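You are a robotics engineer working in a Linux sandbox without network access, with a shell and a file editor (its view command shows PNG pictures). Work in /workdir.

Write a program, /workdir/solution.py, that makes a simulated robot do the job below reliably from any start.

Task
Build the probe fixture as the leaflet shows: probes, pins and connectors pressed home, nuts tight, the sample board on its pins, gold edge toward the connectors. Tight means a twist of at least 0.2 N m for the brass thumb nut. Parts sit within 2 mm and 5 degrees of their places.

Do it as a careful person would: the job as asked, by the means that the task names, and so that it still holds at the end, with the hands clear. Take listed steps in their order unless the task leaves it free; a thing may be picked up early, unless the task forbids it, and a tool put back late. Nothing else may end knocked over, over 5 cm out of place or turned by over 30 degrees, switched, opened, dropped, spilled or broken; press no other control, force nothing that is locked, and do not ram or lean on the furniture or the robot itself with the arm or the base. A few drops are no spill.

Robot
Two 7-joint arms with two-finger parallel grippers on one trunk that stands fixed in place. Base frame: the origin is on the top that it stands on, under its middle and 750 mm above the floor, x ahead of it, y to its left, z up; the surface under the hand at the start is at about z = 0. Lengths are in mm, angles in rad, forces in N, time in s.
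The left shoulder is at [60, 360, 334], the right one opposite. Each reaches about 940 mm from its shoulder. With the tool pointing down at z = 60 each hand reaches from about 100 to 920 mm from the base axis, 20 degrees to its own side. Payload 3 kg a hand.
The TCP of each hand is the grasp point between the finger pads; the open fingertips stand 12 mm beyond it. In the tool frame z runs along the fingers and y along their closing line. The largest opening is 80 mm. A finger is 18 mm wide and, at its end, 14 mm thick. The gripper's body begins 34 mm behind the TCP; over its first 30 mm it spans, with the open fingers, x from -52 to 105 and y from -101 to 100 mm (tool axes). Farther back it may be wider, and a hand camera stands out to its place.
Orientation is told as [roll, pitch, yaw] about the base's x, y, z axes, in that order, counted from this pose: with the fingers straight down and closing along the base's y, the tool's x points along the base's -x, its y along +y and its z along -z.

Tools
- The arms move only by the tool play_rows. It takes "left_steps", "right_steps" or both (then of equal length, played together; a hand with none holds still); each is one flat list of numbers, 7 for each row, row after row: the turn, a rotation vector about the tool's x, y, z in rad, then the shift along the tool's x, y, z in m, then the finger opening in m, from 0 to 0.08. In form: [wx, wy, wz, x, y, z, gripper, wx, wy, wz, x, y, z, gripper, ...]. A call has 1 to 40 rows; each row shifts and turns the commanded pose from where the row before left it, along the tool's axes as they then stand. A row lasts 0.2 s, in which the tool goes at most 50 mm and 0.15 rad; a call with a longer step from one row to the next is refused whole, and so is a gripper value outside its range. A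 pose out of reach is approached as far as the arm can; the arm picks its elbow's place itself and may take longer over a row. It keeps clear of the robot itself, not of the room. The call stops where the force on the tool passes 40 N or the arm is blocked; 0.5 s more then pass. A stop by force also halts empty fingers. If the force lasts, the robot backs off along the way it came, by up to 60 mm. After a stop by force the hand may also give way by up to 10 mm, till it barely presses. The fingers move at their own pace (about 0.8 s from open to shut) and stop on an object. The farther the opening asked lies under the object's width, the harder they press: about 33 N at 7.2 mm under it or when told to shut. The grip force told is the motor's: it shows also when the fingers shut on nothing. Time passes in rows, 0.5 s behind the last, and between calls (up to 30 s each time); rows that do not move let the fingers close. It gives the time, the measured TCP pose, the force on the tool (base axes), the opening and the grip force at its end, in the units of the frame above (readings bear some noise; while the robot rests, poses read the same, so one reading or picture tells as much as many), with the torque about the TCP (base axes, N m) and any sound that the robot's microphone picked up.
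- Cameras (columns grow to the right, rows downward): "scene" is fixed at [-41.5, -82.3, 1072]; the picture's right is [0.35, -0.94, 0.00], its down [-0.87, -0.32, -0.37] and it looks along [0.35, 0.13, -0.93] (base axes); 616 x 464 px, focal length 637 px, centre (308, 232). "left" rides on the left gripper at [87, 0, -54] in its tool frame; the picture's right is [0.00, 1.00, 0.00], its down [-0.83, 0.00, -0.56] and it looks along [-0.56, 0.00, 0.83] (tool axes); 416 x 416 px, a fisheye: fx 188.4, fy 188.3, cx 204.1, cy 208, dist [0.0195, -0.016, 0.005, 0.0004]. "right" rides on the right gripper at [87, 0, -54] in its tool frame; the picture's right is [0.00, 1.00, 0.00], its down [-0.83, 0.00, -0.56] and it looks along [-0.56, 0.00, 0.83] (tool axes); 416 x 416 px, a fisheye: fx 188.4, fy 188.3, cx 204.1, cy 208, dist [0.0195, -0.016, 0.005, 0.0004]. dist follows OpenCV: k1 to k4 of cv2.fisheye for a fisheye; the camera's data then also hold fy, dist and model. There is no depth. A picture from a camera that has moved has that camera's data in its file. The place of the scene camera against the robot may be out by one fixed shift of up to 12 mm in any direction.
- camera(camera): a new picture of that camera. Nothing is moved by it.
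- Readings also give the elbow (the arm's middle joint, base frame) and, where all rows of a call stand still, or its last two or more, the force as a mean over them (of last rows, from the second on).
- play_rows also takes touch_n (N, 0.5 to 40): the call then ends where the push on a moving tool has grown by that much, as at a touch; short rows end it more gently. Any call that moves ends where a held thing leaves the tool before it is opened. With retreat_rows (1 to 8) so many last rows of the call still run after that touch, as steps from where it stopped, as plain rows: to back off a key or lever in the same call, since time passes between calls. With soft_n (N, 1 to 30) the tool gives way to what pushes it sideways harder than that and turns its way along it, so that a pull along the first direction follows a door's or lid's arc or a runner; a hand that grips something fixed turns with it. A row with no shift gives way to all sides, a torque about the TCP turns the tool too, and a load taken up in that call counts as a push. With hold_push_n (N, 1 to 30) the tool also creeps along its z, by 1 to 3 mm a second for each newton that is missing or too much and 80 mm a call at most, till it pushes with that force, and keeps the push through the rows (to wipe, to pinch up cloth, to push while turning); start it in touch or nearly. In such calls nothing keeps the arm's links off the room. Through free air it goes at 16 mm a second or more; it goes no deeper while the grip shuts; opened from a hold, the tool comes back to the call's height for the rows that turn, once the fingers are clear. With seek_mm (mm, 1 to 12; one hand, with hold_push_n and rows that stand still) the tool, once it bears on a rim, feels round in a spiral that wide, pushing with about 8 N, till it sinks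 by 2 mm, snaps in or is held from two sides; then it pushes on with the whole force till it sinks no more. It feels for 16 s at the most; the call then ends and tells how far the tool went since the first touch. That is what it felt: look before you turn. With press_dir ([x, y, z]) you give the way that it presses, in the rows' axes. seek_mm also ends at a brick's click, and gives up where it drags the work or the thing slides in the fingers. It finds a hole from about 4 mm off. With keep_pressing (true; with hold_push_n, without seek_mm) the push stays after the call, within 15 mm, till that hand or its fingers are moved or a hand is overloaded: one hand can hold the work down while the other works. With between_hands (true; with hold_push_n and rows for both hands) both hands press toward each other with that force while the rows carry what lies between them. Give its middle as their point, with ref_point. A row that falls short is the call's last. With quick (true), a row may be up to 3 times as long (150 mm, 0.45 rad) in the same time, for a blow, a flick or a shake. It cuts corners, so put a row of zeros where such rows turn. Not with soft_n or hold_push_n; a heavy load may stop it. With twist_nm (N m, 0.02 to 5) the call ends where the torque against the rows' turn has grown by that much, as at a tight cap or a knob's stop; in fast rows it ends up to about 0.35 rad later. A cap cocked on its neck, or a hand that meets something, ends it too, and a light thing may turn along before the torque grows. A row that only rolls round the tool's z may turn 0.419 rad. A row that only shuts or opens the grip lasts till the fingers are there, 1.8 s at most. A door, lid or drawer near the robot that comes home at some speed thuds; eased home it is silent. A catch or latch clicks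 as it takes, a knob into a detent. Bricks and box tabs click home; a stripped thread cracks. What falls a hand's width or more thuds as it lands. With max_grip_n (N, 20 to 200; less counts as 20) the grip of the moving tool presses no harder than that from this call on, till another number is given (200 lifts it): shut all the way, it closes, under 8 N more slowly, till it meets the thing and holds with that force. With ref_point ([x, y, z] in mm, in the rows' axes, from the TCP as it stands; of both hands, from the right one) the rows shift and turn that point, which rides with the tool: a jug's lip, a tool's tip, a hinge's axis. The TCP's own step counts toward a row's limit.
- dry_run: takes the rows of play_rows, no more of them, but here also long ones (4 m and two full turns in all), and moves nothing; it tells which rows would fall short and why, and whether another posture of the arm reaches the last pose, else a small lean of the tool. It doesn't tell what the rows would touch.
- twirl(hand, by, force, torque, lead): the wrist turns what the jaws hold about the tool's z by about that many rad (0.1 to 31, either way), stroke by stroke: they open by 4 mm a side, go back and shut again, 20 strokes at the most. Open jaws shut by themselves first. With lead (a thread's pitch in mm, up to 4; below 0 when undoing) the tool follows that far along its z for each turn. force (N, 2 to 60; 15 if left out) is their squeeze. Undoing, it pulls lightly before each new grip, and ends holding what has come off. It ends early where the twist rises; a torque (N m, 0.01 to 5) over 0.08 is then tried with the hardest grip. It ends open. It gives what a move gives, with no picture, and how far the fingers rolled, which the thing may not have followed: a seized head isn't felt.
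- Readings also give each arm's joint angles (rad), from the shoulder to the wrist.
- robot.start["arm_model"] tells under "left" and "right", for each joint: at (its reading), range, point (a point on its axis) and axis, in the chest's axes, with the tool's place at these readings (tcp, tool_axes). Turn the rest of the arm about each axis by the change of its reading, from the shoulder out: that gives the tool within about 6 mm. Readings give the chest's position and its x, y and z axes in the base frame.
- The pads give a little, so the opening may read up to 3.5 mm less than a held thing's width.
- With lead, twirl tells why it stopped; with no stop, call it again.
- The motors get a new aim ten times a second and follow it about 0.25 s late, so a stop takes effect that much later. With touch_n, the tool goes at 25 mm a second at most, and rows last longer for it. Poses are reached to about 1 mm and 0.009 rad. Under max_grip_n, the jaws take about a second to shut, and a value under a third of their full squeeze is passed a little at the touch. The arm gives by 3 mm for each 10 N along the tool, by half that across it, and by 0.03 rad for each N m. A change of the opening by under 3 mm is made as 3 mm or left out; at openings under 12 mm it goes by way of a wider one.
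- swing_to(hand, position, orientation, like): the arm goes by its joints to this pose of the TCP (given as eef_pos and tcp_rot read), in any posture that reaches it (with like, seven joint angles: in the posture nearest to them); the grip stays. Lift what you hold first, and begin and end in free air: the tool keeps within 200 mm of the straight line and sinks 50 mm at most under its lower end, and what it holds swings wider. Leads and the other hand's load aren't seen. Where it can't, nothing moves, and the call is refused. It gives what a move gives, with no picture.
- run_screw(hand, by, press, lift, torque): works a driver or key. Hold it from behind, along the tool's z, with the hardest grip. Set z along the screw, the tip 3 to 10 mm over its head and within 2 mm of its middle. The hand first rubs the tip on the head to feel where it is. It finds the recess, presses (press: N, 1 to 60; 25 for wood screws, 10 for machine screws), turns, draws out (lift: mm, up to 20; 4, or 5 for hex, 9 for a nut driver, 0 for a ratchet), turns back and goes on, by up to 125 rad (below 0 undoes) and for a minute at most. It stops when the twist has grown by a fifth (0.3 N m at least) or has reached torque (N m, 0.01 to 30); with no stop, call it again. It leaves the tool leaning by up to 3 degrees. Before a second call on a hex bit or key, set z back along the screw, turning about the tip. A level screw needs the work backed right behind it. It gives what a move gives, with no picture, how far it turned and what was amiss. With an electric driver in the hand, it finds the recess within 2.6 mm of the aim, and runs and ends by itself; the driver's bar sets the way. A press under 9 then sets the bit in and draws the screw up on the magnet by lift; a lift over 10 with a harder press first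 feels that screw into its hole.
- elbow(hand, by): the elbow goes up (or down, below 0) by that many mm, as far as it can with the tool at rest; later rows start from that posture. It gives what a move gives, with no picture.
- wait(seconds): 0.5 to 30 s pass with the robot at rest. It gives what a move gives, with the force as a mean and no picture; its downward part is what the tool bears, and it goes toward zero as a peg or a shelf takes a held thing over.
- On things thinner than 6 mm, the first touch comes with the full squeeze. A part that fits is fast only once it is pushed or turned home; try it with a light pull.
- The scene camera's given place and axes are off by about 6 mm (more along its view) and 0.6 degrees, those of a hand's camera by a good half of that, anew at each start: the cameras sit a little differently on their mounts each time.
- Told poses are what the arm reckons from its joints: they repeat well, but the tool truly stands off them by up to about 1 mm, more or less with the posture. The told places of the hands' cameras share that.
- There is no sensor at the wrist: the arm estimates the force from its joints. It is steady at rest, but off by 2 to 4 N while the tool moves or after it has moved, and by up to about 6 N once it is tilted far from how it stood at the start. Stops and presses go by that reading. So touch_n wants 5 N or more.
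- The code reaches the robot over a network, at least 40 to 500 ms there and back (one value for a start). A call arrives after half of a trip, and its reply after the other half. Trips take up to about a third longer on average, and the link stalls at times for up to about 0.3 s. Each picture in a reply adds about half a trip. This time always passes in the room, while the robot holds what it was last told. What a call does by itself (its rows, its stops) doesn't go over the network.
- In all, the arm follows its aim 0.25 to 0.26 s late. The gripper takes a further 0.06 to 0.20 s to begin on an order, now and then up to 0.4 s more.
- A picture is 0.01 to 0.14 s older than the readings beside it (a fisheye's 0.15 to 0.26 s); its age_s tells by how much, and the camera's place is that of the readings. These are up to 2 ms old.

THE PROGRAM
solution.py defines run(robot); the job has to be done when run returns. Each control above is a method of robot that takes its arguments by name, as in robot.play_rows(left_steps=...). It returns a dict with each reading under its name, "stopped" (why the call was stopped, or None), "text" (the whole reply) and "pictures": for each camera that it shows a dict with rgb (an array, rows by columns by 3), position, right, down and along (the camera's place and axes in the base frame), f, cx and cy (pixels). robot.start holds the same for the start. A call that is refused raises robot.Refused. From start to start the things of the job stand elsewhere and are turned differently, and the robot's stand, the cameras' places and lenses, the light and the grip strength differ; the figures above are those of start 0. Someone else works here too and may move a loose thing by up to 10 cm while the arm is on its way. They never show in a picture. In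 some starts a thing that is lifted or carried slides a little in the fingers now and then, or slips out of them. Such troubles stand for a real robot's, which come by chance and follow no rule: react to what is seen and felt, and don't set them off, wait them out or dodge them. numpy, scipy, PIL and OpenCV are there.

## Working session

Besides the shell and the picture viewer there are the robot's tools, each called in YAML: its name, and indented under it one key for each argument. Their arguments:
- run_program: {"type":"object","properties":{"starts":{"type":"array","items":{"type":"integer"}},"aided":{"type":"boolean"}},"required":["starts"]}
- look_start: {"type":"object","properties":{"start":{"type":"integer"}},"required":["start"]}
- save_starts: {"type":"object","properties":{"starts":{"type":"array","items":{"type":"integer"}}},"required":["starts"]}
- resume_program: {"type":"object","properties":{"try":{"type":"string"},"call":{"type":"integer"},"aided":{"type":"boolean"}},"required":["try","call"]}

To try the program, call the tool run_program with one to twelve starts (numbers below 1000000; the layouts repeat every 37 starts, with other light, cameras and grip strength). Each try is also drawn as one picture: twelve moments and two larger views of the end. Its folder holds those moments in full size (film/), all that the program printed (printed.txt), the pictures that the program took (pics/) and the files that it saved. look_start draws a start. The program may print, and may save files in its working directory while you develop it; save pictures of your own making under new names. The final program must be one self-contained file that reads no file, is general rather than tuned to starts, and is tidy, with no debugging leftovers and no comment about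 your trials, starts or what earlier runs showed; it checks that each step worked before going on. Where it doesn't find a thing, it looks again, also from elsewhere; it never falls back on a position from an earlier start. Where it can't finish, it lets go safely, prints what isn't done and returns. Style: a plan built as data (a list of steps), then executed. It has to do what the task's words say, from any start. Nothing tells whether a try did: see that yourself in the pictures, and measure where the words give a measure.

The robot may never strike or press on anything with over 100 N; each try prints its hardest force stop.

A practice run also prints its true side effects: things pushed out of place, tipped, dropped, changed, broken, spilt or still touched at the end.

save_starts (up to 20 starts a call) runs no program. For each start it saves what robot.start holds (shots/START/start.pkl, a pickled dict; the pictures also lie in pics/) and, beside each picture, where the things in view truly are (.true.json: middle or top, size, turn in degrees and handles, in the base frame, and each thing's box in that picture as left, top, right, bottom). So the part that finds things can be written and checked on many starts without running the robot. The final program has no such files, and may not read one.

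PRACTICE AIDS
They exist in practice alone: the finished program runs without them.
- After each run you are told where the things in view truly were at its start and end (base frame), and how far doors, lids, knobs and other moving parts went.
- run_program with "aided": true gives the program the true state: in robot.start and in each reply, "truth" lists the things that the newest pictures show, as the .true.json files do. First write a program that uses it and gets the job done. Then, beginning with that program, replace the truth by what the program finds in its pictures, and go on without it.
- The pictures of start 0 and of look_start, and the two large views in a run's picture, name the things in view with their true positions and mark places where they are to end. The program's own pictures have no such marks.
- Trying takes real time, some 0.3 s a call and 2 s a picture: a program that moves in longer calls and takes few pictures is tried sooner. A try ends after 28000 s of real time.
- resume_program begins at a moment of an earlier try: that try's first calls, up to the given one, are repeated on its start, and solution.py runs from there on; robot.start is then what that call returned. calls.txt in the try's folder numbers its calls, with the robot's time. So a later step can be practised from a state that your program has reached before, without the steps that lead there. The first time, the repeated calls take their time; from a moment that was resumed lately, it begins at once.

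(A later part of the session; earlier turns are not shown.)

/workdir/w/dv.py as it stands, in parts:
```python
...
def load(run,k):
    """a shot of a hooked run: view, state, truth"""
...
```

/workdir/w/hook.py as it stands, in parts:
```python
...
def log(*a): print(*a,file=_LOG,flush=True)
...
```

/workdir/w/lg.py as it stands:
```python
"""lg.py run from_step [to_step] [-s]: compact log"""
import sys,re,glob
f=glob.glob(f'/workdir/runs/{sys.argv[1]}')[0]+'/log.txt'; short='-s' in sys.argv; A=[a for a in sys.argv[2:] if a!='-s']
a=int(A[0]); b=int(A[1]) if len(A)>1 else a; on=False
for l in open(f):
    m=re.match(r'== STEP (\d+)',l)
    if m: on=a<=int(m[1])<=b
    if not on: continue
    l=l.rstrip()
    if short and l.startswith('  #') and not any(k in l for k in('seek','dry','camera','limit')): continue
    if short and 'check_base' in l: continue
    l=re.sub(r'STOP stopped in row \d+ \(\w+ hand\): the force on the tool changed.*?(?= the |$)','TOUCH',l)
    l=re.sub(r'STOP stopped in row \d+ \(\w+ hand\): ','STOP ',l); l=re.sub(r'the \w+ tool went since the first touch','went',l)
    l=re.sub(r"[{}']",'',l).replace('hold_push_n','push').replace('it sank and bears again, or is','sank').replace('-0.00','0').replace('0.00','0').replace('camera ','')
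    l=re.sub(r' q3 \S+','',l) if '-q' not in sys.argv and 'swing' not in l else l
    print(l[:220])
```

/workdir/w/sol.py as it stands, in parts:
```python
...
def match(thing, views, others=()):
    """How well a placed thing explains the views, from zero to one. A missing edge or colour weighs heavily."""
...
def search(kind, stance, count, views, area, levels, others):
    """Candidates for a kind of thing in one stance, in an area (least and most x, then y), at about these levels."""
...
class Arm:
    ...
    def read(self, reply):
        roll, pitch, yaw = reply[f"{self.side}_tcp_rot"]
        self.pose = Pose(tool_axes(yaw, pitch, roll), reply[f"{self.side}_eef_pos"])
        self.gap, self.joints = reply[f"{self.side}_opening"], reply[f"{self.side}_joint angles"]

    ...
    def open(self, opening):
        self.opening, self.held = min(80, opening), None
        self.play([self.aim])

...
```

```bash
cd /workdir/w; python3 ins.py '024*'; python3 lg.py 024_start2 1 2 | cut -c1-200; python3 lg.py 024_start2 7 7 | cut -c1-200 | tail -22; cat ../runs/025_start0/printed.txt | head -20
```

```text
start10  .pS    ......ps!!...P[r-1.6] !!    
start12  .P     .P     ..P[l+1.3] .P     .P     .P     .P     .P     .P     .P    
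start2   ...P[r-1.2] .ps......P[r-1.3] .P     ......pS ..P[r+0.6] ......P[r+0.5] .P!!!!!!!!!!!!
start20  ...pS  .P     .P     ...P[r-0.1] .P     ...P[r-0.6] .P!!!!!!!!!!!!
start24  .P     .P     .P     .P     .P     .P     .P     .P     .P     .pS   
start26  .P     .P     !!!!!!!!!!!!!
start3   ..P[r+0.6] .P     .P     .P     .P     .P     .P     .P     .P     .P    
start5   
start6   .P     .P     .P     .P     .P     ...P[r-0.5] ..P[r+0.3] .P     .P     .P    
start7   .P     ..pS   .P     .pS    ...P[r-0.2] .P     .P     .P     !.P[r+0.0] .P    
start8   ......pS ..P[r-0.1] .P     ...P[r+0.1] .P     ..pS   .P!!!!!!!!!!!!
start9   .P     .P     .P     ......ps.ps.ps.!.P[l-0.7] .P     ..ps.P[r+120.9] .P     .P     ..!!!!!!!!..pS !..!!..P[r+47.0]
== STEP 1 the red probe at (-28, 3) after call 85 at 148s
WAY 1.6 red probe (289.5,-10.6,32.3) t0.0 y-89.5 | r c0.5 g0.6 w11 t0 z37 play13 | r c0.4 g0.6 w11 t0 z63 play7
  #86 165s cpu2 l 34r  (260.0,740.1,340.3) (0,0,-0.01) F (0,0,0) Mz-0.03 o79.9 g0 q7 -0.52
  #87 167s r 1r  (259.6,-740.1,339.8) (0,0,0) F (1,0,-0) Mz-0.05 o24.5 g0 q7 -0.63
  #88 169s r swing_to hand: right, position: [259.9111111112099, -740.044444444395, 340.0111111110988], orientation: [0.0, 0.0, 0.0], like: [-1.0865497799245267, -0.661, -0.0, 2.4, -0.56, 1.223, -1.08
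  #90 176s r 31r  (289.0,-10.1,91.8) (0,0,2.63) F (1,-0,1) Mz0.06 o24.5 g0 q7 -1.54
  #91 176s right shot 24
   grasp: red probe 0.68 (289.2,-9.6,32.3) t0.1 y150.3 TRUE (289,-10,32) t0 y-90
  #92 178s r 2r  (288.8,-9.5,69.8) (0,0,2.63) F (0,1,-1) Mz-0.01 o24.5 g0 q7 -1.46
  #93 181s r 5r touch_n: 6 (288.9,-10.0,37.2) (0,0,2.63) F (0,-0,-1) Mz0.07 o24.5 g0 q7 -1.38
  #94 182s r 1r  (288.9,-10.0,37.1) (0,0,2.63) F (0,-0,-1) Mz0.07 o9.9 g30 q7 -1.38
  #95 183s r 4r  (288.6,-9.9,67.2) (0,0,2.63) F (0,-0,-1) Mz-0.25 o9.9 g30 q7 -1.45
  #97 187s r 13r  (317.7,191.7,160.1) (0,0,1.84) F (1,-1,0) Mz0.01 o9.9 g30 q7 -0.56
  #98 187s right shot 25
HOLD (317.8,191.7,155.4) t0.2 y105.2 TRUE (318,192,155) t0 y-135 tcp in part (0.0,0.0,27.3) lean (0.0,0.0) best 0.28
   check_base: base 0.64 (315.7,165.1,39.4) t0.0 y-89.9 TRUE (315,165,40) t0 y-90
  #99 191s r 4r  (318.5,193.1,82.8) (0,0,1.84) F (0,-0,-0) Mz-0.05 o9.9 g30 q7 -0.51
  #100 191s right shot 26
HOLD (318.5,193.1,78.1) t0.2 y105.3 TRUE (318,193,78) t0 y-135 tcp in part (0.0,0.0,27.3) lean (0.0,0.0) best 0.37
   check_base: base 0.65 (315.4,165.3,39.6) t0.0 y-89.8 TRUE (315,165,40) t0 y-90
  #101 193s r 3r  (318.8,193.2,77.1) (0,0,1.84) F (2,1,-0) Mz-0.04 o9.9 g30 q7 -0.51
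  #102 195s r 9r touch_n: 6 (318.0,192.9,73.3) (0,0,1.84) F (2,0,-0) Mz0.02 o9.9 g30 q7 -0.50 TOUCH
  #103 196s r 3r  (318.1,194.7,76.7) (0,-0.01,1.84) F (1,0,-1) Mz-0.24 o9.9 g31 q7 -0.51
  #104 198s r 9r touch_n: 6 (318.5,194.8,73.9) (0,-0.01,1.84) F (1,0,0) Mz-0.06 o9.9 g30 q7 -0.51 TOUCH
  #105 200s r 3r  (318.0,191.9,75.9) (0,0,1.84) F (0,0,0) Mz-0.02 o9.9 g30 q7 -0.51
  #106 202s r 9r touch_n: 6 (318.2,191.7,70.2) (0,0,1.84) F (1,-1,-1) Mz-0.04 o9.9 g30 q7 -0.50 TOUCH
  #107 204s r 8r push: 18 (317.9,193.7,62.3) (-0.01,0,1.84) F (-2,-2,16) Mz-0.11 o9.9 g30 q7 -0.50  heard: snap
  #108 206s r 1r  (317.8,193.5,62.3) (-0.01,0,1.84) F (1,-0,-0) Mz-0.10 o17.7 g0 q7 -0.50
  #109 208s r 4r  (318.7,192.4,103.9) (0,0,1.83) F (1,-0,-1) Mz-0.06 o17.7 g0 q7 -0.52
  #110 208s right shot 27
   check_base: base 0.66 (315.6,165.2,39.4) t0.0 y-89.8 TRUE (315,165,40) t0 y-90
   check_seat: red probe 0.51 (318.3,193.3,59.0) t0.0 y105.2 TRUE (318,193,59) t1 y-139
   check_seat: red probe 0.45 (318.3,193.2,60.9) t0.0 y105.2 TRUE (318,193,59) t1 y-139
   check_seat: red probe 0.20 (318.3,193.2,66.3) t0.2 y105.2 TRUE (318,193,59) t1 y-139
== STEP 2 the red probe at (28, 3) after call 110 at 208s
WAY 1.5 red probe (289.1,-110.4,32.4) t0.0 y-89.8 | r c1.0 g0.0 w11 t0 z34 play13 | r c0.6 g0.0 w11 t0 z60 play7
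  #112 214s r 15r  (287.2,-109.9,91.2) (0,0.01,0.79) F (0,1,-0) Mz-0.04 o23.8 g0 q7 0.04
  #113 214s right shot 28
   grasp: red probe 0.62 (289.0,-110.7,32.3) t0.2 y45.0 TRUE (289,-110,32) t0 y-90
  #114 216s r 2r  (288.1,-111.1,68.0) (0,0.01,0.79) F (0,0,-1) Mz-0.10 o23.8 g0 q7 0.15
  #115 218s r 5r touch_n: 6 (288.4,-111.3,34.2) (0,0.01,0.79) F (1,1,0) Mz0.04 o23.8 g0 q7 0.29
  #116 220s r 1r  (288.4,-111.4,34.2) (0,0.01,0.78) F (1,0,0) Mz-0.03 o9.9 g30 q7 0.30
  #117 221s r 4r  (288.1,-111.1,64.7) (0,0.01,0.78) F (0,1,-1) Mz-0.30 o9.9 g30 q7 0.18
  #119 226s r 15r  (320.4,136.4,158.4) (0,0.01,1.83) F (1,1,-1) Mz-0.07 o9.9 g30 q7 -0.59
  #120 226s right shot 29
HOLD (320.2,137.3,156.6) t0.4 y104.7 TRUE (320,137,156) t1 y-30 tcp in part (-1.0,0.0,24.4) lean (0.0,0.0) best 0.34
   check_base: base 0.59 (315.8,165.3,39.5) t0.0 y-89.9 TRUE (315,165,40) t0 y-90
  #121 228s r 4r  (318.8,135.5,79.2) (0,0.01,1.83) F (2,-0,-0) Mz0.05 o9.9 g31 q7 -0.51
  #122 228s right shot 30
HOLD (318.7,136.5,77.5) t0.4 y104.7 TRUE (318,137,77) t1 y-30 tcp in part (-1.0,0.1,24.3) lean (0.0,0.0) best 0.41
   check_base: base 0.58 (315.3,165.1,39.6) t0.0 y-89.9 TRUE (315,165,40) t0 y-90
  #123 230s r 3r  (318.1,136.6,72.9) (0,0.01,1.83) F (2,1,-1) Mz0 o9.9 g29 q7 -0.50
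  #124 232s r 9r touch_n: 6 (318.7,136.2,67.3) (0,0.01,1.83) F (2,1,-2) Mz0.04 o9.9 g30 q7 -0.49 TOUCH
  #125 234s r 8r push: 18 (318.0,137.3,63.5) (0,0,1.83) F (0,-5,18) Mz0.10 o9.9 g30 q7 -0.49
  #126 241s r 8r push: 18, seek_mm: 3 (318.6,134.0,63.4) (-0.02,-0.01,1.83) F (0,-1,1) Mz-0.08 o9.9 g30 q7 -0.48 STOP it sank and bears again, or i went: [0.4, -3.3, -0.1]
  #127 243s r 3r  (318.6,133.9,75.0) (-0.02,-0.01,1.83) F (1,0,-0) Mz-0.13 o9.9 g30 q7 -0.49
  #128 244s r 2r  (318.2,136.4,79.1) (0,0,1.83) F (2,0,-0) Mz-0.13 o9.9 g29 q7 -0.50
  #129 244s right shot 31
HOLD (317.9,137.4,80.7) t0.1 y104.9 TRUE (318,137,79) t5 y-29 tcp in part (-1.0,0.0,21.0) lean (0.0,0.0) best 0.36
   check_base: base 0.60 (315.1,165.2,39.7) t0.0 y-89.8 TRUE (315,165,40) t0 y-90
  #130 246s r 4r  (318.0,136.4,69.5) (0,0,1.83) F (0,0,1) Mz0.09 o9.9 g30 q7 -0.49
  #131 247s r 9r touch_n: 6 (318.4,136.5,68.4) (0,0,1.83) F (0,1,0) Mz0.02 o9.9 g30 q7 -0.49 TOUCH
  #132 249s r 3r  (318.4,136.6,70.2) (0,0,1.84) F (1,1,0) Mz0.03 o9.9 g30 q7 -0.50
  #133 250s r 9r touch_n: 6 (318.1,137.1,68.6) (0,0,1.84) F (-0,1,1) Mz-0.02 o9.9 g30 q7 -0.50 TOUCH
  #134 252s r 3r  (319.1,135.1,69.6) (0,0,1.84) F (0,1,0) Mz-0.17 o9.9 g30 q7 -0.50
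  #135 253s r 9r touch_n: 6 (318.8,134.5,67.9) (0,0,1.84) F (0,1,0) Mz-0.04 o9.9 g30 q7 -0.50 TOUCH
  #136 254s r 3r  (318.0,138.8,70.6) (0.01,-0.01,1.83) F (1,1,-1) Mz-0.13 o9.9 g30 q7 -0.51
  #137 256s r 9r touch_n: 6 (318.2,138.5,68.7) (0.01,-0.01,1.83) F (1,0,-1) Mz0.09 o9.9 g30 q7 -0.50 TOUCH
  #138 257s r 3r  (319.2,135.0,70.1) (0,0,1.84) F (0,1,0) Mz-0.18 o9.9 g30 q7 -0.50
  #139 258s r 9r touch_n: 6 (318.9,134.6,67.8) (0,0,1.84) F (-1,-1,1) Mz0.03 o9.9 g31 q7 -0.50 TOUCH
  #140 260s r 3r  (318.5,135.5,70.3) (0,0,1.83) F (0,0,-0) Mz-0.18 o9.9 g30 q7 -0.49
  #141 261s r 9r touch_n: 6 (318.8,134.9,68.1) (0,0,1.83) F (0,0,1) Mz-0.16 o9.9 g30 q7 -0.49 TOUCH
  #142 264s r 8r push: 18 (318.5,135.4,58.4) (0,0,1.83) F (-1,-7,17) Mz0.12 o9.9 g30 q7 -0.48  heard: snap
  #143 266s r 1r  (318.4,135.4,58.3) (0,0,1.83) F (1,0,-1) Mz0.09 o18.0 g0 q7 -0.48
  #144 267s r 4r  (318.1,135.6,100.9) (0,0,1.83) F (1,0,-2) Mz-0.13 o18.0 g0 q7 -0.52
  #145 267s right shot 32
   check_base: base 0.58 (315.3,165.0,39.2) t0.0 y-89.9 TRUE (315,165,40) t0 y-90
   check_seat: red probe 0.49 (318.2,137.1,58.8) t0.1 y105.1 TRUE (318,137,59) t1 y-30
   check_seat: red probe 0.44 (318.3,136.9,59.8) t0.1 y105.1 TRUE (318,137,59) t1 y-30
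   check_seat: red probe 0.15 (318.3,137.0,65.6) t0.0 y105.1 TRUE (318,137,59) t1 y-30
  #389 788s l 4r  (335.9,221.0,107.7) (0,0,-1.57) F (-3,3,6) Mz0.05 o11.2 g30 q7 -1.07 STOP the force on the tool passed i
MISHAP the left arm was stopped on its way
  #391 791s l 10r  (335.7,221.4,158.6) (0,0,-2.09) F (0,1,-1) Mz0.01 o11.2 g30 q7 -1.52
  #392 791s left shot 88
HOLD (335.4,220.7,169.9) t0.1 y-119.8 TRUE (334,220,164) t6 y-85 tcp in part (-0.7,-0.1,16.5) lean (0.0,-0.0) best 0.51
   check_base: base 0.52 (315.3,165.2,39.6) t0.0 y-90.1 TRUE (315,165,40) t0 y-90
  #393 794s l 4r  (336.6,221.8,107.9) (0,0,-2.09) F (-3,3,5) Mz0 o11.2 g30 q7 -1.55 STOP the force on the tool passed i
MISHAP the left arm was stopped on its way
  #395 797s l 14r  (334.9,221.5,159.0) (-0.01,0,-1.05) F (0,2,1) Mz-0.04 o11.2 g29 q7 -0.60
  #396 797s left shot 89
HOLD (335.4,221.0,170.3) t0.4 y-60.4 TRUE (335,221,164) t6 y-25 tcp in part (-0.7,-0.1,16.5) lean (0.0,0.0) best 0.46
   check_base: base 0.43 (315.2,164.6,39.9) t0.0 y-90.1 TRUE (315,165,40) t0 y-90
  #397 799s l 4r  (335.5,221.0,108.2) (-0.01,0,-1.04) F (-2,3,6) Mz0.09 o11.2 g31 q7 -0.59 STOP the force on the tool passed i
MISHAP the left arm was stopped on its way
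DO set_down
  #399 804s l 16r  (142.3,63.8,65.0) (0,0,-2.09) F (-1,2,1) Mz0.15 o11.2 g30 q7 -0.70
  #400 808s l 19r touch_n: 6 (142.4,63.4,23.8) (0,0,-2.09) F (0,2,2) Mz0.13 o11.2 g30 q7 -0.52 TOUCH
  #401 809s l 5r touch_n: 6 (142.3,63.4,23.8) (0,0,-2.09) F (0,2,3) Mz0.09 o11.2 g30 q7 -0.52 TOUCH
  #402 810s l 1r  (142.3,63.4,24.0) (0,0,-2.09) F (0,2,2) Mz0.03 o18.4 g0 q7 -0.52
  #403 812s l 4r  (142.5,63.8,73.2) (0,0,-2.09) F (0,2,-1) Mz-0.31 o18.4 g0 q7 -0.77
  #404 819s l 31r  (261.3,740.2,339.0) (0,0.01,0) F (0,0,1) Mz0.04 o18.4 g0 q7 -0.88
END at 819s, 404 calls, 90 shots, cpu 214
right reach 294 lam 0.0  Fz 23.8 Fout -0.3 Fside 0.9  out 0.10 side 0.03 dz 0.00  rot side 0.001 out 0.002 [-0.65 -0.54  2.31  2.79  1.64  0.39 -1.45] 
right reach 294 lam 0.3  Fz 24.0 Fout 3.6 Fside 1.0  out 0.00 side 0.00 dz 0.00  rot side -0.001 out 0.000 [-0.64 -0.55  2.3   2.78  1.64  0.39 -1.45] 
right reach 294 lam 0.6  Fz 23.1 Fout 9.6 Fside 0.0  out -0.06 side 0.19 dz -0.20  rot side -0.005 out -0.001 [-0.64 -0.55  2.3   2.78  1.65  0.4  -1.46] 
right reach 294 lam 0.0  Fz 25.1 Fout -1.2 Fside -0.8  out 0.00 side 0.00 dz 0.00  rot side 0.000 out 0.000 [-0.66 -0.53  2.32  2.78  1.63  0.38 -1.45] 
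right reach 294 lam 0.3  Fz 27.6 Fout 3.2 Fside 0.2  out 0.00 side 0.00 dz 0.00  rot side -0.001 out 0.000 [-0.66 -0.54  2.32  2.78  1.64  0.38 -1.45] 
right reach 294 lam 0.6  Fz 22.7 Fout 11.6 Fside -0.2  out 0.00 side 0.00 dz -0.10  rot side -0.003 out 0.001 [-0.65 -0.54  2.31  2.78  1.64  0.39 -1.46] 
right reach 381 lam 0.0  Fz 24.0 Fout -5.1 Fside -1.2  out 0.00 side 0.00 dz 0.00  rot side -0.000 out -0.002 [ 1.13  0.38  0.09  2.7  -0.49  0.07 -1.22] 
right reach 381 lam 0.3  Fz 21.0 Fout -2.2 Fside -3.2  out -0.02 side 0.10 dz 0.00  rot side -0.002 out -0.002 [ 1.13  0.38  0.09  2.7  -0.5   0.07 -1.21] 
right reach 381 lam 0.6  Fz 16.3 Fout 4.3 Fside -2.6  out -0.32 side 0.03 dz 0.00  rot side -0.005 out 0.000 [ 1.14  0.38  0.08  2.7  -0.5   0.06 -1.2 ] 
right reach 381 lam 0.0  Fz 23.9 Fout -5.2 Fside -0.9  out 0.00 side 0.00 dz 0.00  rot side 0.000 out 0.000 [ 1.12  0.38  0.09  2.7  -0.5   0.07 -1.21] 
right reach 381 lam 0.3  Fz 22.1 Fout -2.9 Fside -3.6  out 0.00 side 0.00 dz 0.00  rot side -0.002 out 0.000 [ 1.12  0.38  0.09  2.7  -0.51  0.07 -1.2 ] 
right reach 381 lam 0.6  Fz 17.8 Fout 4.3 Fside -1.4  out -0.29 side -0.07 dz 0.00  rot side -0.005 out 0.000 [ 1.13  0.38  0.09  2.7  -0.52  0.06 -1.2 ] 
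right reach 469 lam 0.0  Fz 20.7 Fout -5.1 Fside -0.3  out 0.02 side -0.10 dz -0.10  rot side 0.003 out 0.001 [ 1.    0.51  0.28  2.42 -0.56  0.26  0.13] 
right reach 469 lam 0.3  Fz 20.1 Fout -1.0 Fside -1.3  out 0.02 side -0.10 dz 0.00  rot side 0.000 out 0.000 [ 1.    0.51  0.28  2.42 -0.56  0.26  0.13] 
right reach 469 lam 0.6  Fz 15.5 Fout 4.0 Fside 0.2  out -0.10 side -0.02 dz 0.00  rot side -0.007 out 0.001 [ 1.    0.51  0.28  2.43 -0.56  0.25  0.13] 
right reach 469 lam 0.0  Fz 21.8 Fout -7.2 Fside -3.1  out 0.02 side -0.10 dz -0.10  rot side 0.002 out 0.000 [ 1.    0.51  0.28  2.42 -0.56  0.26  0.12] 
right reach 469 lam 0.3  Fz 18.0 Fout -0.8 Fside -1.6  out 0.00 side 0.00 dz -0.10  rot side -0.002 out 0.001 [ 1.    0.51  0.28  2.42 -0.56  0.26  0.13] 
right reach 469 lam 0.6  Fz 14.7 Fout 3.6 Fside -0.8  out 0.00 side 0.00 dz 0.00  rot side -0.005 out 0.000 [ 1.    0.51  0.28  2.42 -0.56  0.26  0.13] 
right reach 557 lam 0.0  Fz 17.1 Fout -5.5 Fside -1.8  out 0.31 side -0.05 dz -0.10  rot side 0.002 out -0.000 [ 0.88  0.7   0.48  2.1  -0.68  0.49 -1.12] 
right reach 557 lam 0.3  Fz 16.7 Fout 1.3 Fside -1.4  out 0.00 side 0.00 dz -0.10  rot side -0.001 out 0.000 [ 0.88  0.7   0.48  2.11 -0.69  0.48 -1.12] 
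```

```bash
cd /workdir/w; python3 lg.py 024_start2 7 7 | cut -c1-180 | head -52 | tail -40; grep -h "check_seat: \(pin\|red\|blue\|gr\)" ../runs/024_start*/log.txt | awk '{print $2=="pin"?$2:$3, $(NF-1)}' | sort | uniq -c; head -30 ../runs/025_start0/log.txt | cut -c1-150
```

```text
   check_base: base 0.64 (315.7,164.9,39.0) t0.0 y-90.0 TRUE (315,165,40) t0 y-90
  #253 444s r 4r  (336.6,220.7,89.5) (0,0,1.57) F (1,0,0) Mz0.07 o11.2 g30 q7 -0.24
  #254 444s right shot 51
HOLD (336.6,220.5,81.9) t0.2 y90.1 TRUE (337,221,83) t0 y-44 tcp in part (0.2,0.0,35.3) lean (0.0,-0.0) best 0.37
   check_base: base 0.62 (315.4,164.8,39.3) t0.0 y-89.9 TRUE (315,165,40) t0 y-90
  #255 446s r 3r  (335.2,221.6,84.5) (0,-0.01,1.57) F (1,0,-0) Mz0 o11.2 g30 q7 -0.23
  #256 448s r 9r touch_n: 6 (335.1,221.1,78.2) (0,-0.01,1.57) F (-1,-0,-3) Mz0.11 o11.2 g29 q7 -0.23 TOUCH
  #257 450s r 8r push: 26 (335.6,223.9,70.1) (0,-0.01,1.57) F (-4,-7,25) Mz0.08 o11.2 g30 q7 -0.22  heard: snap
  #258 453s r 1r  (335.4,223.8,70.2) (0,-0.01,1.57) F (0,0,0) Mz0.09 o18.0 g0 q7 -0.22
  #259 454s r 4r  (335.2,221.1,106.8) (0,0,1.57) F (-1,0,-1) Mz-0.13 o18.0 g0 q7 -0.24
  #260 454s right shot 52
   check_base: base 0.62 (315.5,164.9,39.3) t0.0 y-89.9 TRUE (315,165,40) t0 y-90
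   check_seat: pin 0.46 (335.4,221.0,63.4) t0.1 y90.1 TRUE (335,223,65) t4 y-45
   check_seat: pin 0.52 (335.4,221.0,67.0) t0.1 y90.1 TRUE (335,223,65) t4 y-45
   check_seat: pin 0.37 (335.4,221.0,70.7) t0.2 y90.1 TRUE (335,223,65) t4 y-45
  #262 460s r 18r  (325.7,222.2,153.6) (0.01,0,3.14) F (1,1,1) Mz-0.09 o79.9 g0 q7 -1.68
  #263 460s right shot 53
   check_base: base 0.65 (315.2,165.4,39.4) t0.0 y-89.8 TRUE (315,165,40) t0 y-90
   check_seat: pin 0.37 (335.3,222.3,63.1) t0.0 y90.2 TRUE (335,223,65) t4 y-45
   check_seat: pin 0.39 (335.3,221.9,66.5) t0.2 y90.2 TRUE (335,223,65) t4 y-45
   check_seat: pin 0.30 (335.3,221.9,70.2) t0.3 y90.2 TRUE (335,223,65) t4 y-45
  #264 462s r 1r  (325.6,222.1,159.8) (0.01,0,3.14) F (-0,1,-1) Mz-0.24 o79.9 g0 q7 -1.68
  #265 464s r swing_to hand: right, position: [325.39293922453925, 221.56479336523364, 160.0], orientation: [002668126331750731, 7.212454669147661e-05, 3.1414809342035195], like: [
  #267 469s r 24r  (344.5,226.5,154.8) (0,0,0.53) F (-1,0,-0) Mz0.10 o79.9 g0 q7 0.56
  #268 469s right shot 54
   check_base: base 0.48 (315.6,164.4,39.5) t0.0 y-89.8 TRUE (315,165,40) t0 y-90
   check_seat: pin 0.32 (335.4,221.1,63.5) t0.2 y90.2 TRUE (335,223,65) t4 y-45
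   check_seat: pin 0.35 (335.4,221.1,66.9) t0.0 y90.2 TRUE (335,223,65) t4 y-45
   check_seat: pin 0.28 (335.4,221.1,69.4) t0.2 y90.2 TRUE (335,223,65) t4 y-45
  #270 473s r 9r  (345.6,220.2,154.7) (0,0,0) F (-1,-0,1) Mz-0.07 o79.9 g0 q7 1.04
  #271 473s right shot 55
MISHAP the pin doesnt sit on its seat
DO hunt
  #273 477s r 10r  (344.6,225.6,110.0) (0,0,0.53) F (0,1,0) Mz-0.13 o79.9 g0 q7 0.55
  #274 477s right shot 56
  #276 484s r 22r  (326.3,225.6,109.7) (0,0,2.62) F (0,1,-2) Mz-0.09 o79.9 g0 q7 -1.33
  #277 484s right shot 57
DO look_closer
  #279 492s r 14r  (311.5,264.9,145.2) (0,0,-2.62) F (1,1,-0) Mz0.01 o79.9 g0 q7 -2.27
  #280 492s right shot 58
      3 connector t0
      1 connector t0.0
      7 connector t0.1
      8 connector t0.2
      2 connector t0.3
     12 connector t1
      6 connector t4
      9 pin t0
     18 pin t1
      9 pin t2
     27 pin t4
     12 probe t0
     93 probe t1
     75 probe t2
  #1 4s r 16r  (260.2,-739.8,340.0) (0.00,0.00,-0.00) F (1,0,0) Mz-0.18 o79.9 g0 q7 -0.88 q3 -0.56 
  #2 9s l 21r  (259.8,740.3,339.9) (0.00,0.00,0.00) F (2,-0,-1) Mz0.05 o79.9 g0 q7 -0.77 q3 -0.77 
  #4 18s r 30r  (150.4,-80.4,40.2) (-0.00,0.00,1.55) F (2,1,2) Mz-0.07 o0.0 g26 q7 -1.33 q3 1.98 
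  #5 21s r 12r {'touch_n': 6} (149.6,-80.3,12.9) (-0.00,0.00,1.55) F (2,2,3) Mz-0.12 o0.0 g25 q7 -1.45 q3 2.29 STOP stopped in row 12 (right hand): th
  #6 23s r 3r  (149.9,-80.1,16.2) (-0.00,-0.00,1.55) F (1,1,2) Mz-0.20 o0.0 g25 q7 -1.43 q3 2.27 
  #7 25s r 6r {'touch_n': 6} (149.5,-80.5,12.3) (-0.00,0.00,1.55) F (2,1,1) Mz-0.17 o0.0 g25 q7 -1.45 q3 2.29 STOP stopped in row 6 (right hand): the 
  #8 28s r 9r  (149.5,-80.4,12.3) (0.00,0.00,1.55) F (-1,0,24) Mz-0.17 o0.0 g25 q7 -1.45 q3 2.31 
  #9 29s r 4r  (150.6,-80.3,16.8) (-0.00,0.00,1.55) F (1,2,2) Mz-0.25 o0.0 g25 q7 -1.43 q3 2.29 
  #10 32s r 6r {'touch_n': 6} (150.3,-79.8,12.4) (-0.00,0.00,1.55) F (0,1,2) Mz-0.09 o0.0 g25 q7 -1.45 q3 2.30 STOP stopped in row 6 (right hand): the
  #11 34s r 9r  (150.3,-79.8,12.4) (-0.00,-0.00,1.55) F (0,4,24) Mz-0.06 o0.0 g25 q7 -1.45 q3 2.30 
  #12 36s r 4r  (150.3,-79.7,16.7) (-0.00,0.00,1.55) F (0,1,1) Mz-0.23 o0.0 g25 q7 -1.43 q3 2.29 
  #13 38s r 6r {'touch_n': 6} (150.7,-80.1,12.8) (-0.00,0.00,1.55) F (2,-1,2) Mz-0.14 o0.0 g25 q7 -1.45 q3 2.30 
  #14 40s r 9r  (150.5,-80.1,12.6) (-0.00,-0.01,1.55) F (3,9,23) Mz-0.11 o0.0 g25 q7 -1.46 q3 2.30 
  #15 42s r 4r  (149.8,-79.4,16.3) (-0.00,-0.00,1.55) F (1,-0,0) Mz-0.24 o0.0 g25 q7 -1.43 q3 2.29 
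  #16 44s r 6r {'touch_n': 6} (150.4,-79.7,12.6) (-0.00,0.00,1.55) F (2,-0,3) Mz-0.13 o0.0 g25 q7 -1.45 q3 2.29 STOP stopped in row 6 (right hand): th
  #17 47s r 9r  (150.4,-79.7,12.6) (-0.00,0.00,1.55) F (0,-1,25) Mz-0.14 o0.0 g25 q7 -1.45 q3 2.32 
  #18 48s r 4r  (150.2,-79.8,16.1) (-0.00,-0.00,1.55) F (1,0,2) Mz-0.28 o0.0 g25 q7 -1.44 q3 2.31 
  #19 50s r 6r {'touch_n': 6} (149.7,-80.1,12.6) (-0.00,0.00,1.55) F (1,0,2) Mz-0.18 o0.0 g25 q7 -1.45 q3 2.32 
  #20 53s r 9r  (149.7,-80.1,12.6) (-0.00,-0.00,1.55) F (1,3,28) Mz-0.16 o0.0 g25 q7 -1.45 q3 2.32 
  #21 55s r 4r  (150.5,-80.0,16.3) (-0.00,0.00,1.55) F (0,0,0) Mz-0.25 o0.0 g25 q7 -1.44 q3 2.30 
  #22 57s r 6r {'touch_n': 6} (149.5,-80.1,12.5) (-0.00,0.00,1.55) F (2,1,1) Mz-0.25 o0.0 g0 q7 -1.45 q3 2.31 STOP stopped in row 6 (right hand): the 
  #23 60s r 9r  (149.5,-80.1,12.4) (-0.00,-0.00,1.55) F (4,11,23) Mz-0.23 o0.0 g0 q7 -1.46 q3 2.31 
  #24 61s r 2r  (150.9,-80.1,42.8) (-0.00,0.00,1.55) F (1,1,0) Mz-0.31 o0.0 g0 q7 -1.28 q3 2.16 
  #25 62s r 3r  (150.1,-80.8,159.4) (-0.00,-0.00,1.54) F (2,0,-1) Mz-0.20 o0.0 g0 q7 -0.93 q3 1.10 
  #26 64s r swing_to {'hand': 'right', 'position': [150.10783366395154, -80.16359274875622, 159.8846900500123], 'orientation': [0.0, 0.0, 1.5449879822
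  #28 69s r 17r  (149.9,9.9,39.4) (0.00,-0.00,2.92) F (2,-0,2) Mz0.02 o0.0 g0 q7 -1.29 q3 0.21 
  #29 72s r 12r {'touch_n': 6} (150.3,9.9,12.1) (0.00,-0.00,2.92) F (2,0,3) Mz-0.03 o0.0 g0 q7 -1.22 q3 0.10 STOP stopped in row 11 (right hand): the 
  #30 73s r 3r  (149.6,10.1,16.3) (0.00,-0.00,2.92) F (2,0,0) Mz-0.17 o0.0 g0 q7 -1.23 q3 0.11 
  #31 75s r 6r {'touch_n': 6} (149.9,9.9,12.3) (0.00,-0.00,2.92) F (1,1,3) Mz-0.10 o0.0 g0 q7 -1.22 q3 0.10 
  #32 78s r 9r  (149.9,9.9,12.3) (0.00,0.00,2.92) F (0,-5,24) Mz-0.13 o0.0 g0 q7 -1.22 q3 0.09 
```

```bash
cd /workdir/w; cat > t52.py <<'EOF'
import sys,re,glob,numpy as np
for d in sorted(glob.glob('/workdir/runs/024*')):
    out=[]
    for blk in open(d+'/log.txt').read().split('== STEP ')[1:]:
        k=int(blk.split()[0])
        if not 11<=k<=20: continue
        lv={**{i:35 for i in range(11,15)},15:64,**{i:69 for i in range(16,20)},20:83}[k]
        tcp=None; s=''
        for l in blk.split('\n'):
            m=re.search(r'tcp in part \((.*?)\)',l)
            if m: tcp=eval(m[1])[2]
            if 'check_seat' in l or 'twist' in l: tcp=None
            m=re.match(r"  #\d+ \d+s(?: cpu\d+)? (\w) \d+r (\{.*?\})? ?\((.*?)\) \((.*?)\) F \((.*?)\)",l)
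            if m and tcp is not None and m[2]: s+=f"{'S' if 'seek' in m[2] else ''}{eval(m[3])[2]-tcp-lv:.1f}{'t' if 'STOP' in l else ''},"
        out.append(f'{k}:{s[:34]}')
    print(d.split('_')[-1],' '.join(out))
best={}
for d in sorted(glob.glob('/workdir/runs/024*')):
    L=[l for l in open(d+'/log.txt') if 'check_seat' in l]
    for i in range(0,len(L)-2,3):
        m=[re.match(r'\s+check_seat: (.*?) (\d\.\d\d) ',l) for l in L[i:i+3]]
        best.setdefault(m[0][1],[]).append(float(m[0][2]))
for k,v in best.items(): print(k,len(v),np.percentile(v,[0,5,25,50,100]).round(2))
EOF
python3 t52.py
cat > t53.py <<'EOF'
"""things whose true place jumped while nothing held them"""
import sys,glob,pickle,numpy as np
for d in sorted(glob.glob(f'/workdir/runs/{sys.argv[1]}')):
    n=len(glob.glob(d+'/shots/*.pkl')); seen={}; out=[]
    for k in range(n):
        s=pickle.load(open(f'{d}/shots/{k}.pkl','rb'))
        for t in s['truth'] or []:
            c=np.array(t['centre'],float); L=seen.setdefault(t['name'],[])
            if not any(np.linalg.norm(c-o)<6 for o in L):
                if k>20 and c[2]<34: out.append(f"{t['name']}@{k}{tuple(int(v) for v in c)}")
                L.append(c)
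    print(d.split('_')[-1],out[:7])
EOF
python3 t53.py '024*'
```

```text
start10 
start12 11:43.9t,S0.0t, 12:43.8t,S0.1t, 13:0.4, 14:234.0,-0.1, 15:
start2 
start20 
start24 11:-0.2t, 12:0.0t, 13:0.1t, 14:-0.1, 15:1.2t, 16:8.7t,8.3t, 17:8.4t,7.8t, 18:7.8t,7.4t, 19:8.1t,5.8,5.9,6.6,8.2t,7.9t, 20:0.4,
start26 
start3 11:0.4t, 12:28.4t,S0.0t, 13:231.7,-0.9t, 14:
start5 
start6 11:0.1, 12:-0.1, 13:-0.4, 14:231.1,-0.2t, 15:1.4t, 16:8.3t,7.7t,
start7 11:-0.4, 12:-0.2, 13:-0.4t, 14:-0.2, 15:20.4t,S0.5t, 16:8.1t,7.8t, 17:8.4t,7.6t, 18:8.2t,7.5t, 19:7.8t,7.4t, 20:0.6,
start8 
start9 11:0.1t, 12:42.9t,S-0.2t, 13:0.1t, 14:231.1,0.3, 15:1.0t, 16:8.6t,8.0t, 17:8.6t,7.9t, 18:9.0t,S8.9t,8.3t, 19:8.7t,8.2t, 20:0.3,
red probe 31 [0.42 0.45 0.5  0.52 0.57]
blue probe 29 [0.39 0.41 0.48 0.5  0.55]
pin 21 [0.32 0.32 0.35 0.39 0.57]
grey connector 7 [0.4  0.4  0.45 0.5  0.59]
green connector 6 [0.72 0.72 0.74 0.76 0.8 ]
spacer 26 [0.15 0.18 0.24 0.3  0.63]
plate 4 [0.62 0.62 0.63 0.65 0.72]
nut 28 [0.34 0.43 0.56 0.59 0.65]
board 3 [0.52 0.53 0.58 0.65 0.69]
start10 ['red probe@26(140, 9, 5)', 'red probe@43(254, 840, 9)']
start12 []
start2 []
start20 []
start24 []
start26 []
start3 ['brass thumb nut@23(335, -60, 15)', 'brass thumb nut@42(335, -110, 15)']
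start5 []
start6 ['white spacer@62(369, 23, 22)']
start7 []
start8 []
start9 ['blue probe@33(134, -1, 5)', 'grey connector@61(139, -88, 7)', 'grey connector@65(139, 13, 7)', 'grey connector@74(145, 10, 7)']
```

```bash
cd /workdir/w; python3 lg.py 024_start26 3 3 -q | cut -c1-260 | head -24
```

```text
== STEP 3 the red probe at (28, 37) after call 93 at 195s
WAY 6.4 red probe (243.6,-409.8,32.1) t0.0 y-89.7 | l c3.7 g2.0 w11 t15 z39 play13 | l c0.6 g2.0 w11 t15 z66 play7
  #94 226s cpu11 l 2r  (286.8,-140.0,159.6) (0,-0.26,-1.81) F (1,0,-2) Mz-0.21 o23.8 g0 q7 -0.33 q3 1.07
  #95 228s l swing_to hand: left, position: [286.47819037810615, -139.57633367662856, 160.0], orientation: [02000000000000224, -0.26900000000000013, -1.8119999999999994], like: [1.1452586961799927, 0.483, 0.0, 2.339, -0.
  #97 234s l 12r  (255.2,-398.5,91.9) (0,-0.26,-2.35) F (3,0,0) Mz-0.03 o23.8 g0 q7 -0.69 q3 1.26
  #98 234s left shot 24
   grasp: red probe 0.57 (243.8,-409.3,32.0) t0.0 y-134.7 TRUE (243,-410,32) t0 y-90
  #99 237s l 2r  (251.1,-401.9,70.5) (0,-0.26,-2.35) F (1,1,-1) Mz-0.09 o23.8 g0 q7 -0.70 q3 1.23
  #100 239s l 5r touch_n: 6 (244.5,-408.4,38.9) (0,-0.26,-2.35) F (2,0,-0) Mz-0.11 o23.8 g0 q7 -0.73 q3 1.16
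  #101 241s l 1r  (244.4,-408.4,38.8) (0,-0.26,-2.35) F (2,0,-0) Mz-0.12 o9.5 g30 q7 -0.73 q3 1.16
  #102 243s l 4r  (245.1,-408.1,68.7) (0,-0.26,-2.35) F (1,-1,-0) Mz-0.25 o9.5 g30 q7 -0.72 q3 1.17
  #103 244s l 2r  (245.2,-407.8,102.6) (0,-0.26,-2.35) F (1,0,0) Mz-0.18 o9.5 g30 q7 -0.71 q3 1.18  left hand out of reach, approached as far as the arm can: row 1 (row 1: the arm would meet the other arm; short by 11.0 
MISHAP the left arm fell short
  #104 246s l 2r  (245.0,-408.4,121.9) (0,-0.26,-2.35) F (2,1,-1) Mz-0.16 o9.5 g30 q7 -0.65 q3 1.64  left hand out of reach, approached as far as the arm can: row 1 (row 1: the arm would meet the other arm; short by 10.0
MISHAP the left arm fell short
  #105 248s l 1r  (244.9,-408.4,122.1) (0,-0.26,-2.35) F (2,1,-0) Mz-0.16 o9.5 g30 q7 -0.65 q3 1.64  left hand out of reach, approached as far as the arm can: row 1 (row 1: the arm would meet the other arm; short by 38.0
MISHAP the left arm fell short
  #106 249s l 1r  (244.9,-408.4,122.1) (0,-0.26,-2.35) F (2,1,-0) Mz-0.17 o9.5 g30 q7 -0.65 q3 1.64  left hand out of reach, approached as far as the arm can: row 1 (row 1: the arm would meet the other arm; short by 38.0
MISHAP the left arm fell short
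  #107 250s l 1r  (244.9,-408.4,122.1) (0,-0.26,-2.35) F (2,2,-0) Mz-0.16 o9.5 g30 q7 -0.65 q3 1.64  left hand out of reach, approached as far as the arm can: row 1 (row 1: the arm would meet the other arm; short by 38.0
MISHAP the left arm fell short
  #108 252s l 1r  (244.9,-408.4,122.1) (0,-0.26,-2.35) F (2,1,-0) Mz-0.16 o9.5 g30 q7 -0.65 q3 1.64  left hand out of reach, approached as far as the arm can: row 1 (row 1: the arm would meet the other arm; short by 38.0
MISHAP the left arm fell short
  #109 253s l 1r  (244.9,-408.4,122.1) (0,-0.26,-2.35) F (2,1,-0) Mz-0.16 o9.5 g30 q7 -0.65 q3 1.64  left hand out of reach, approached as far as the arm can: row 1 (row 1: the arm would meet the other arm; short by 38.0
```

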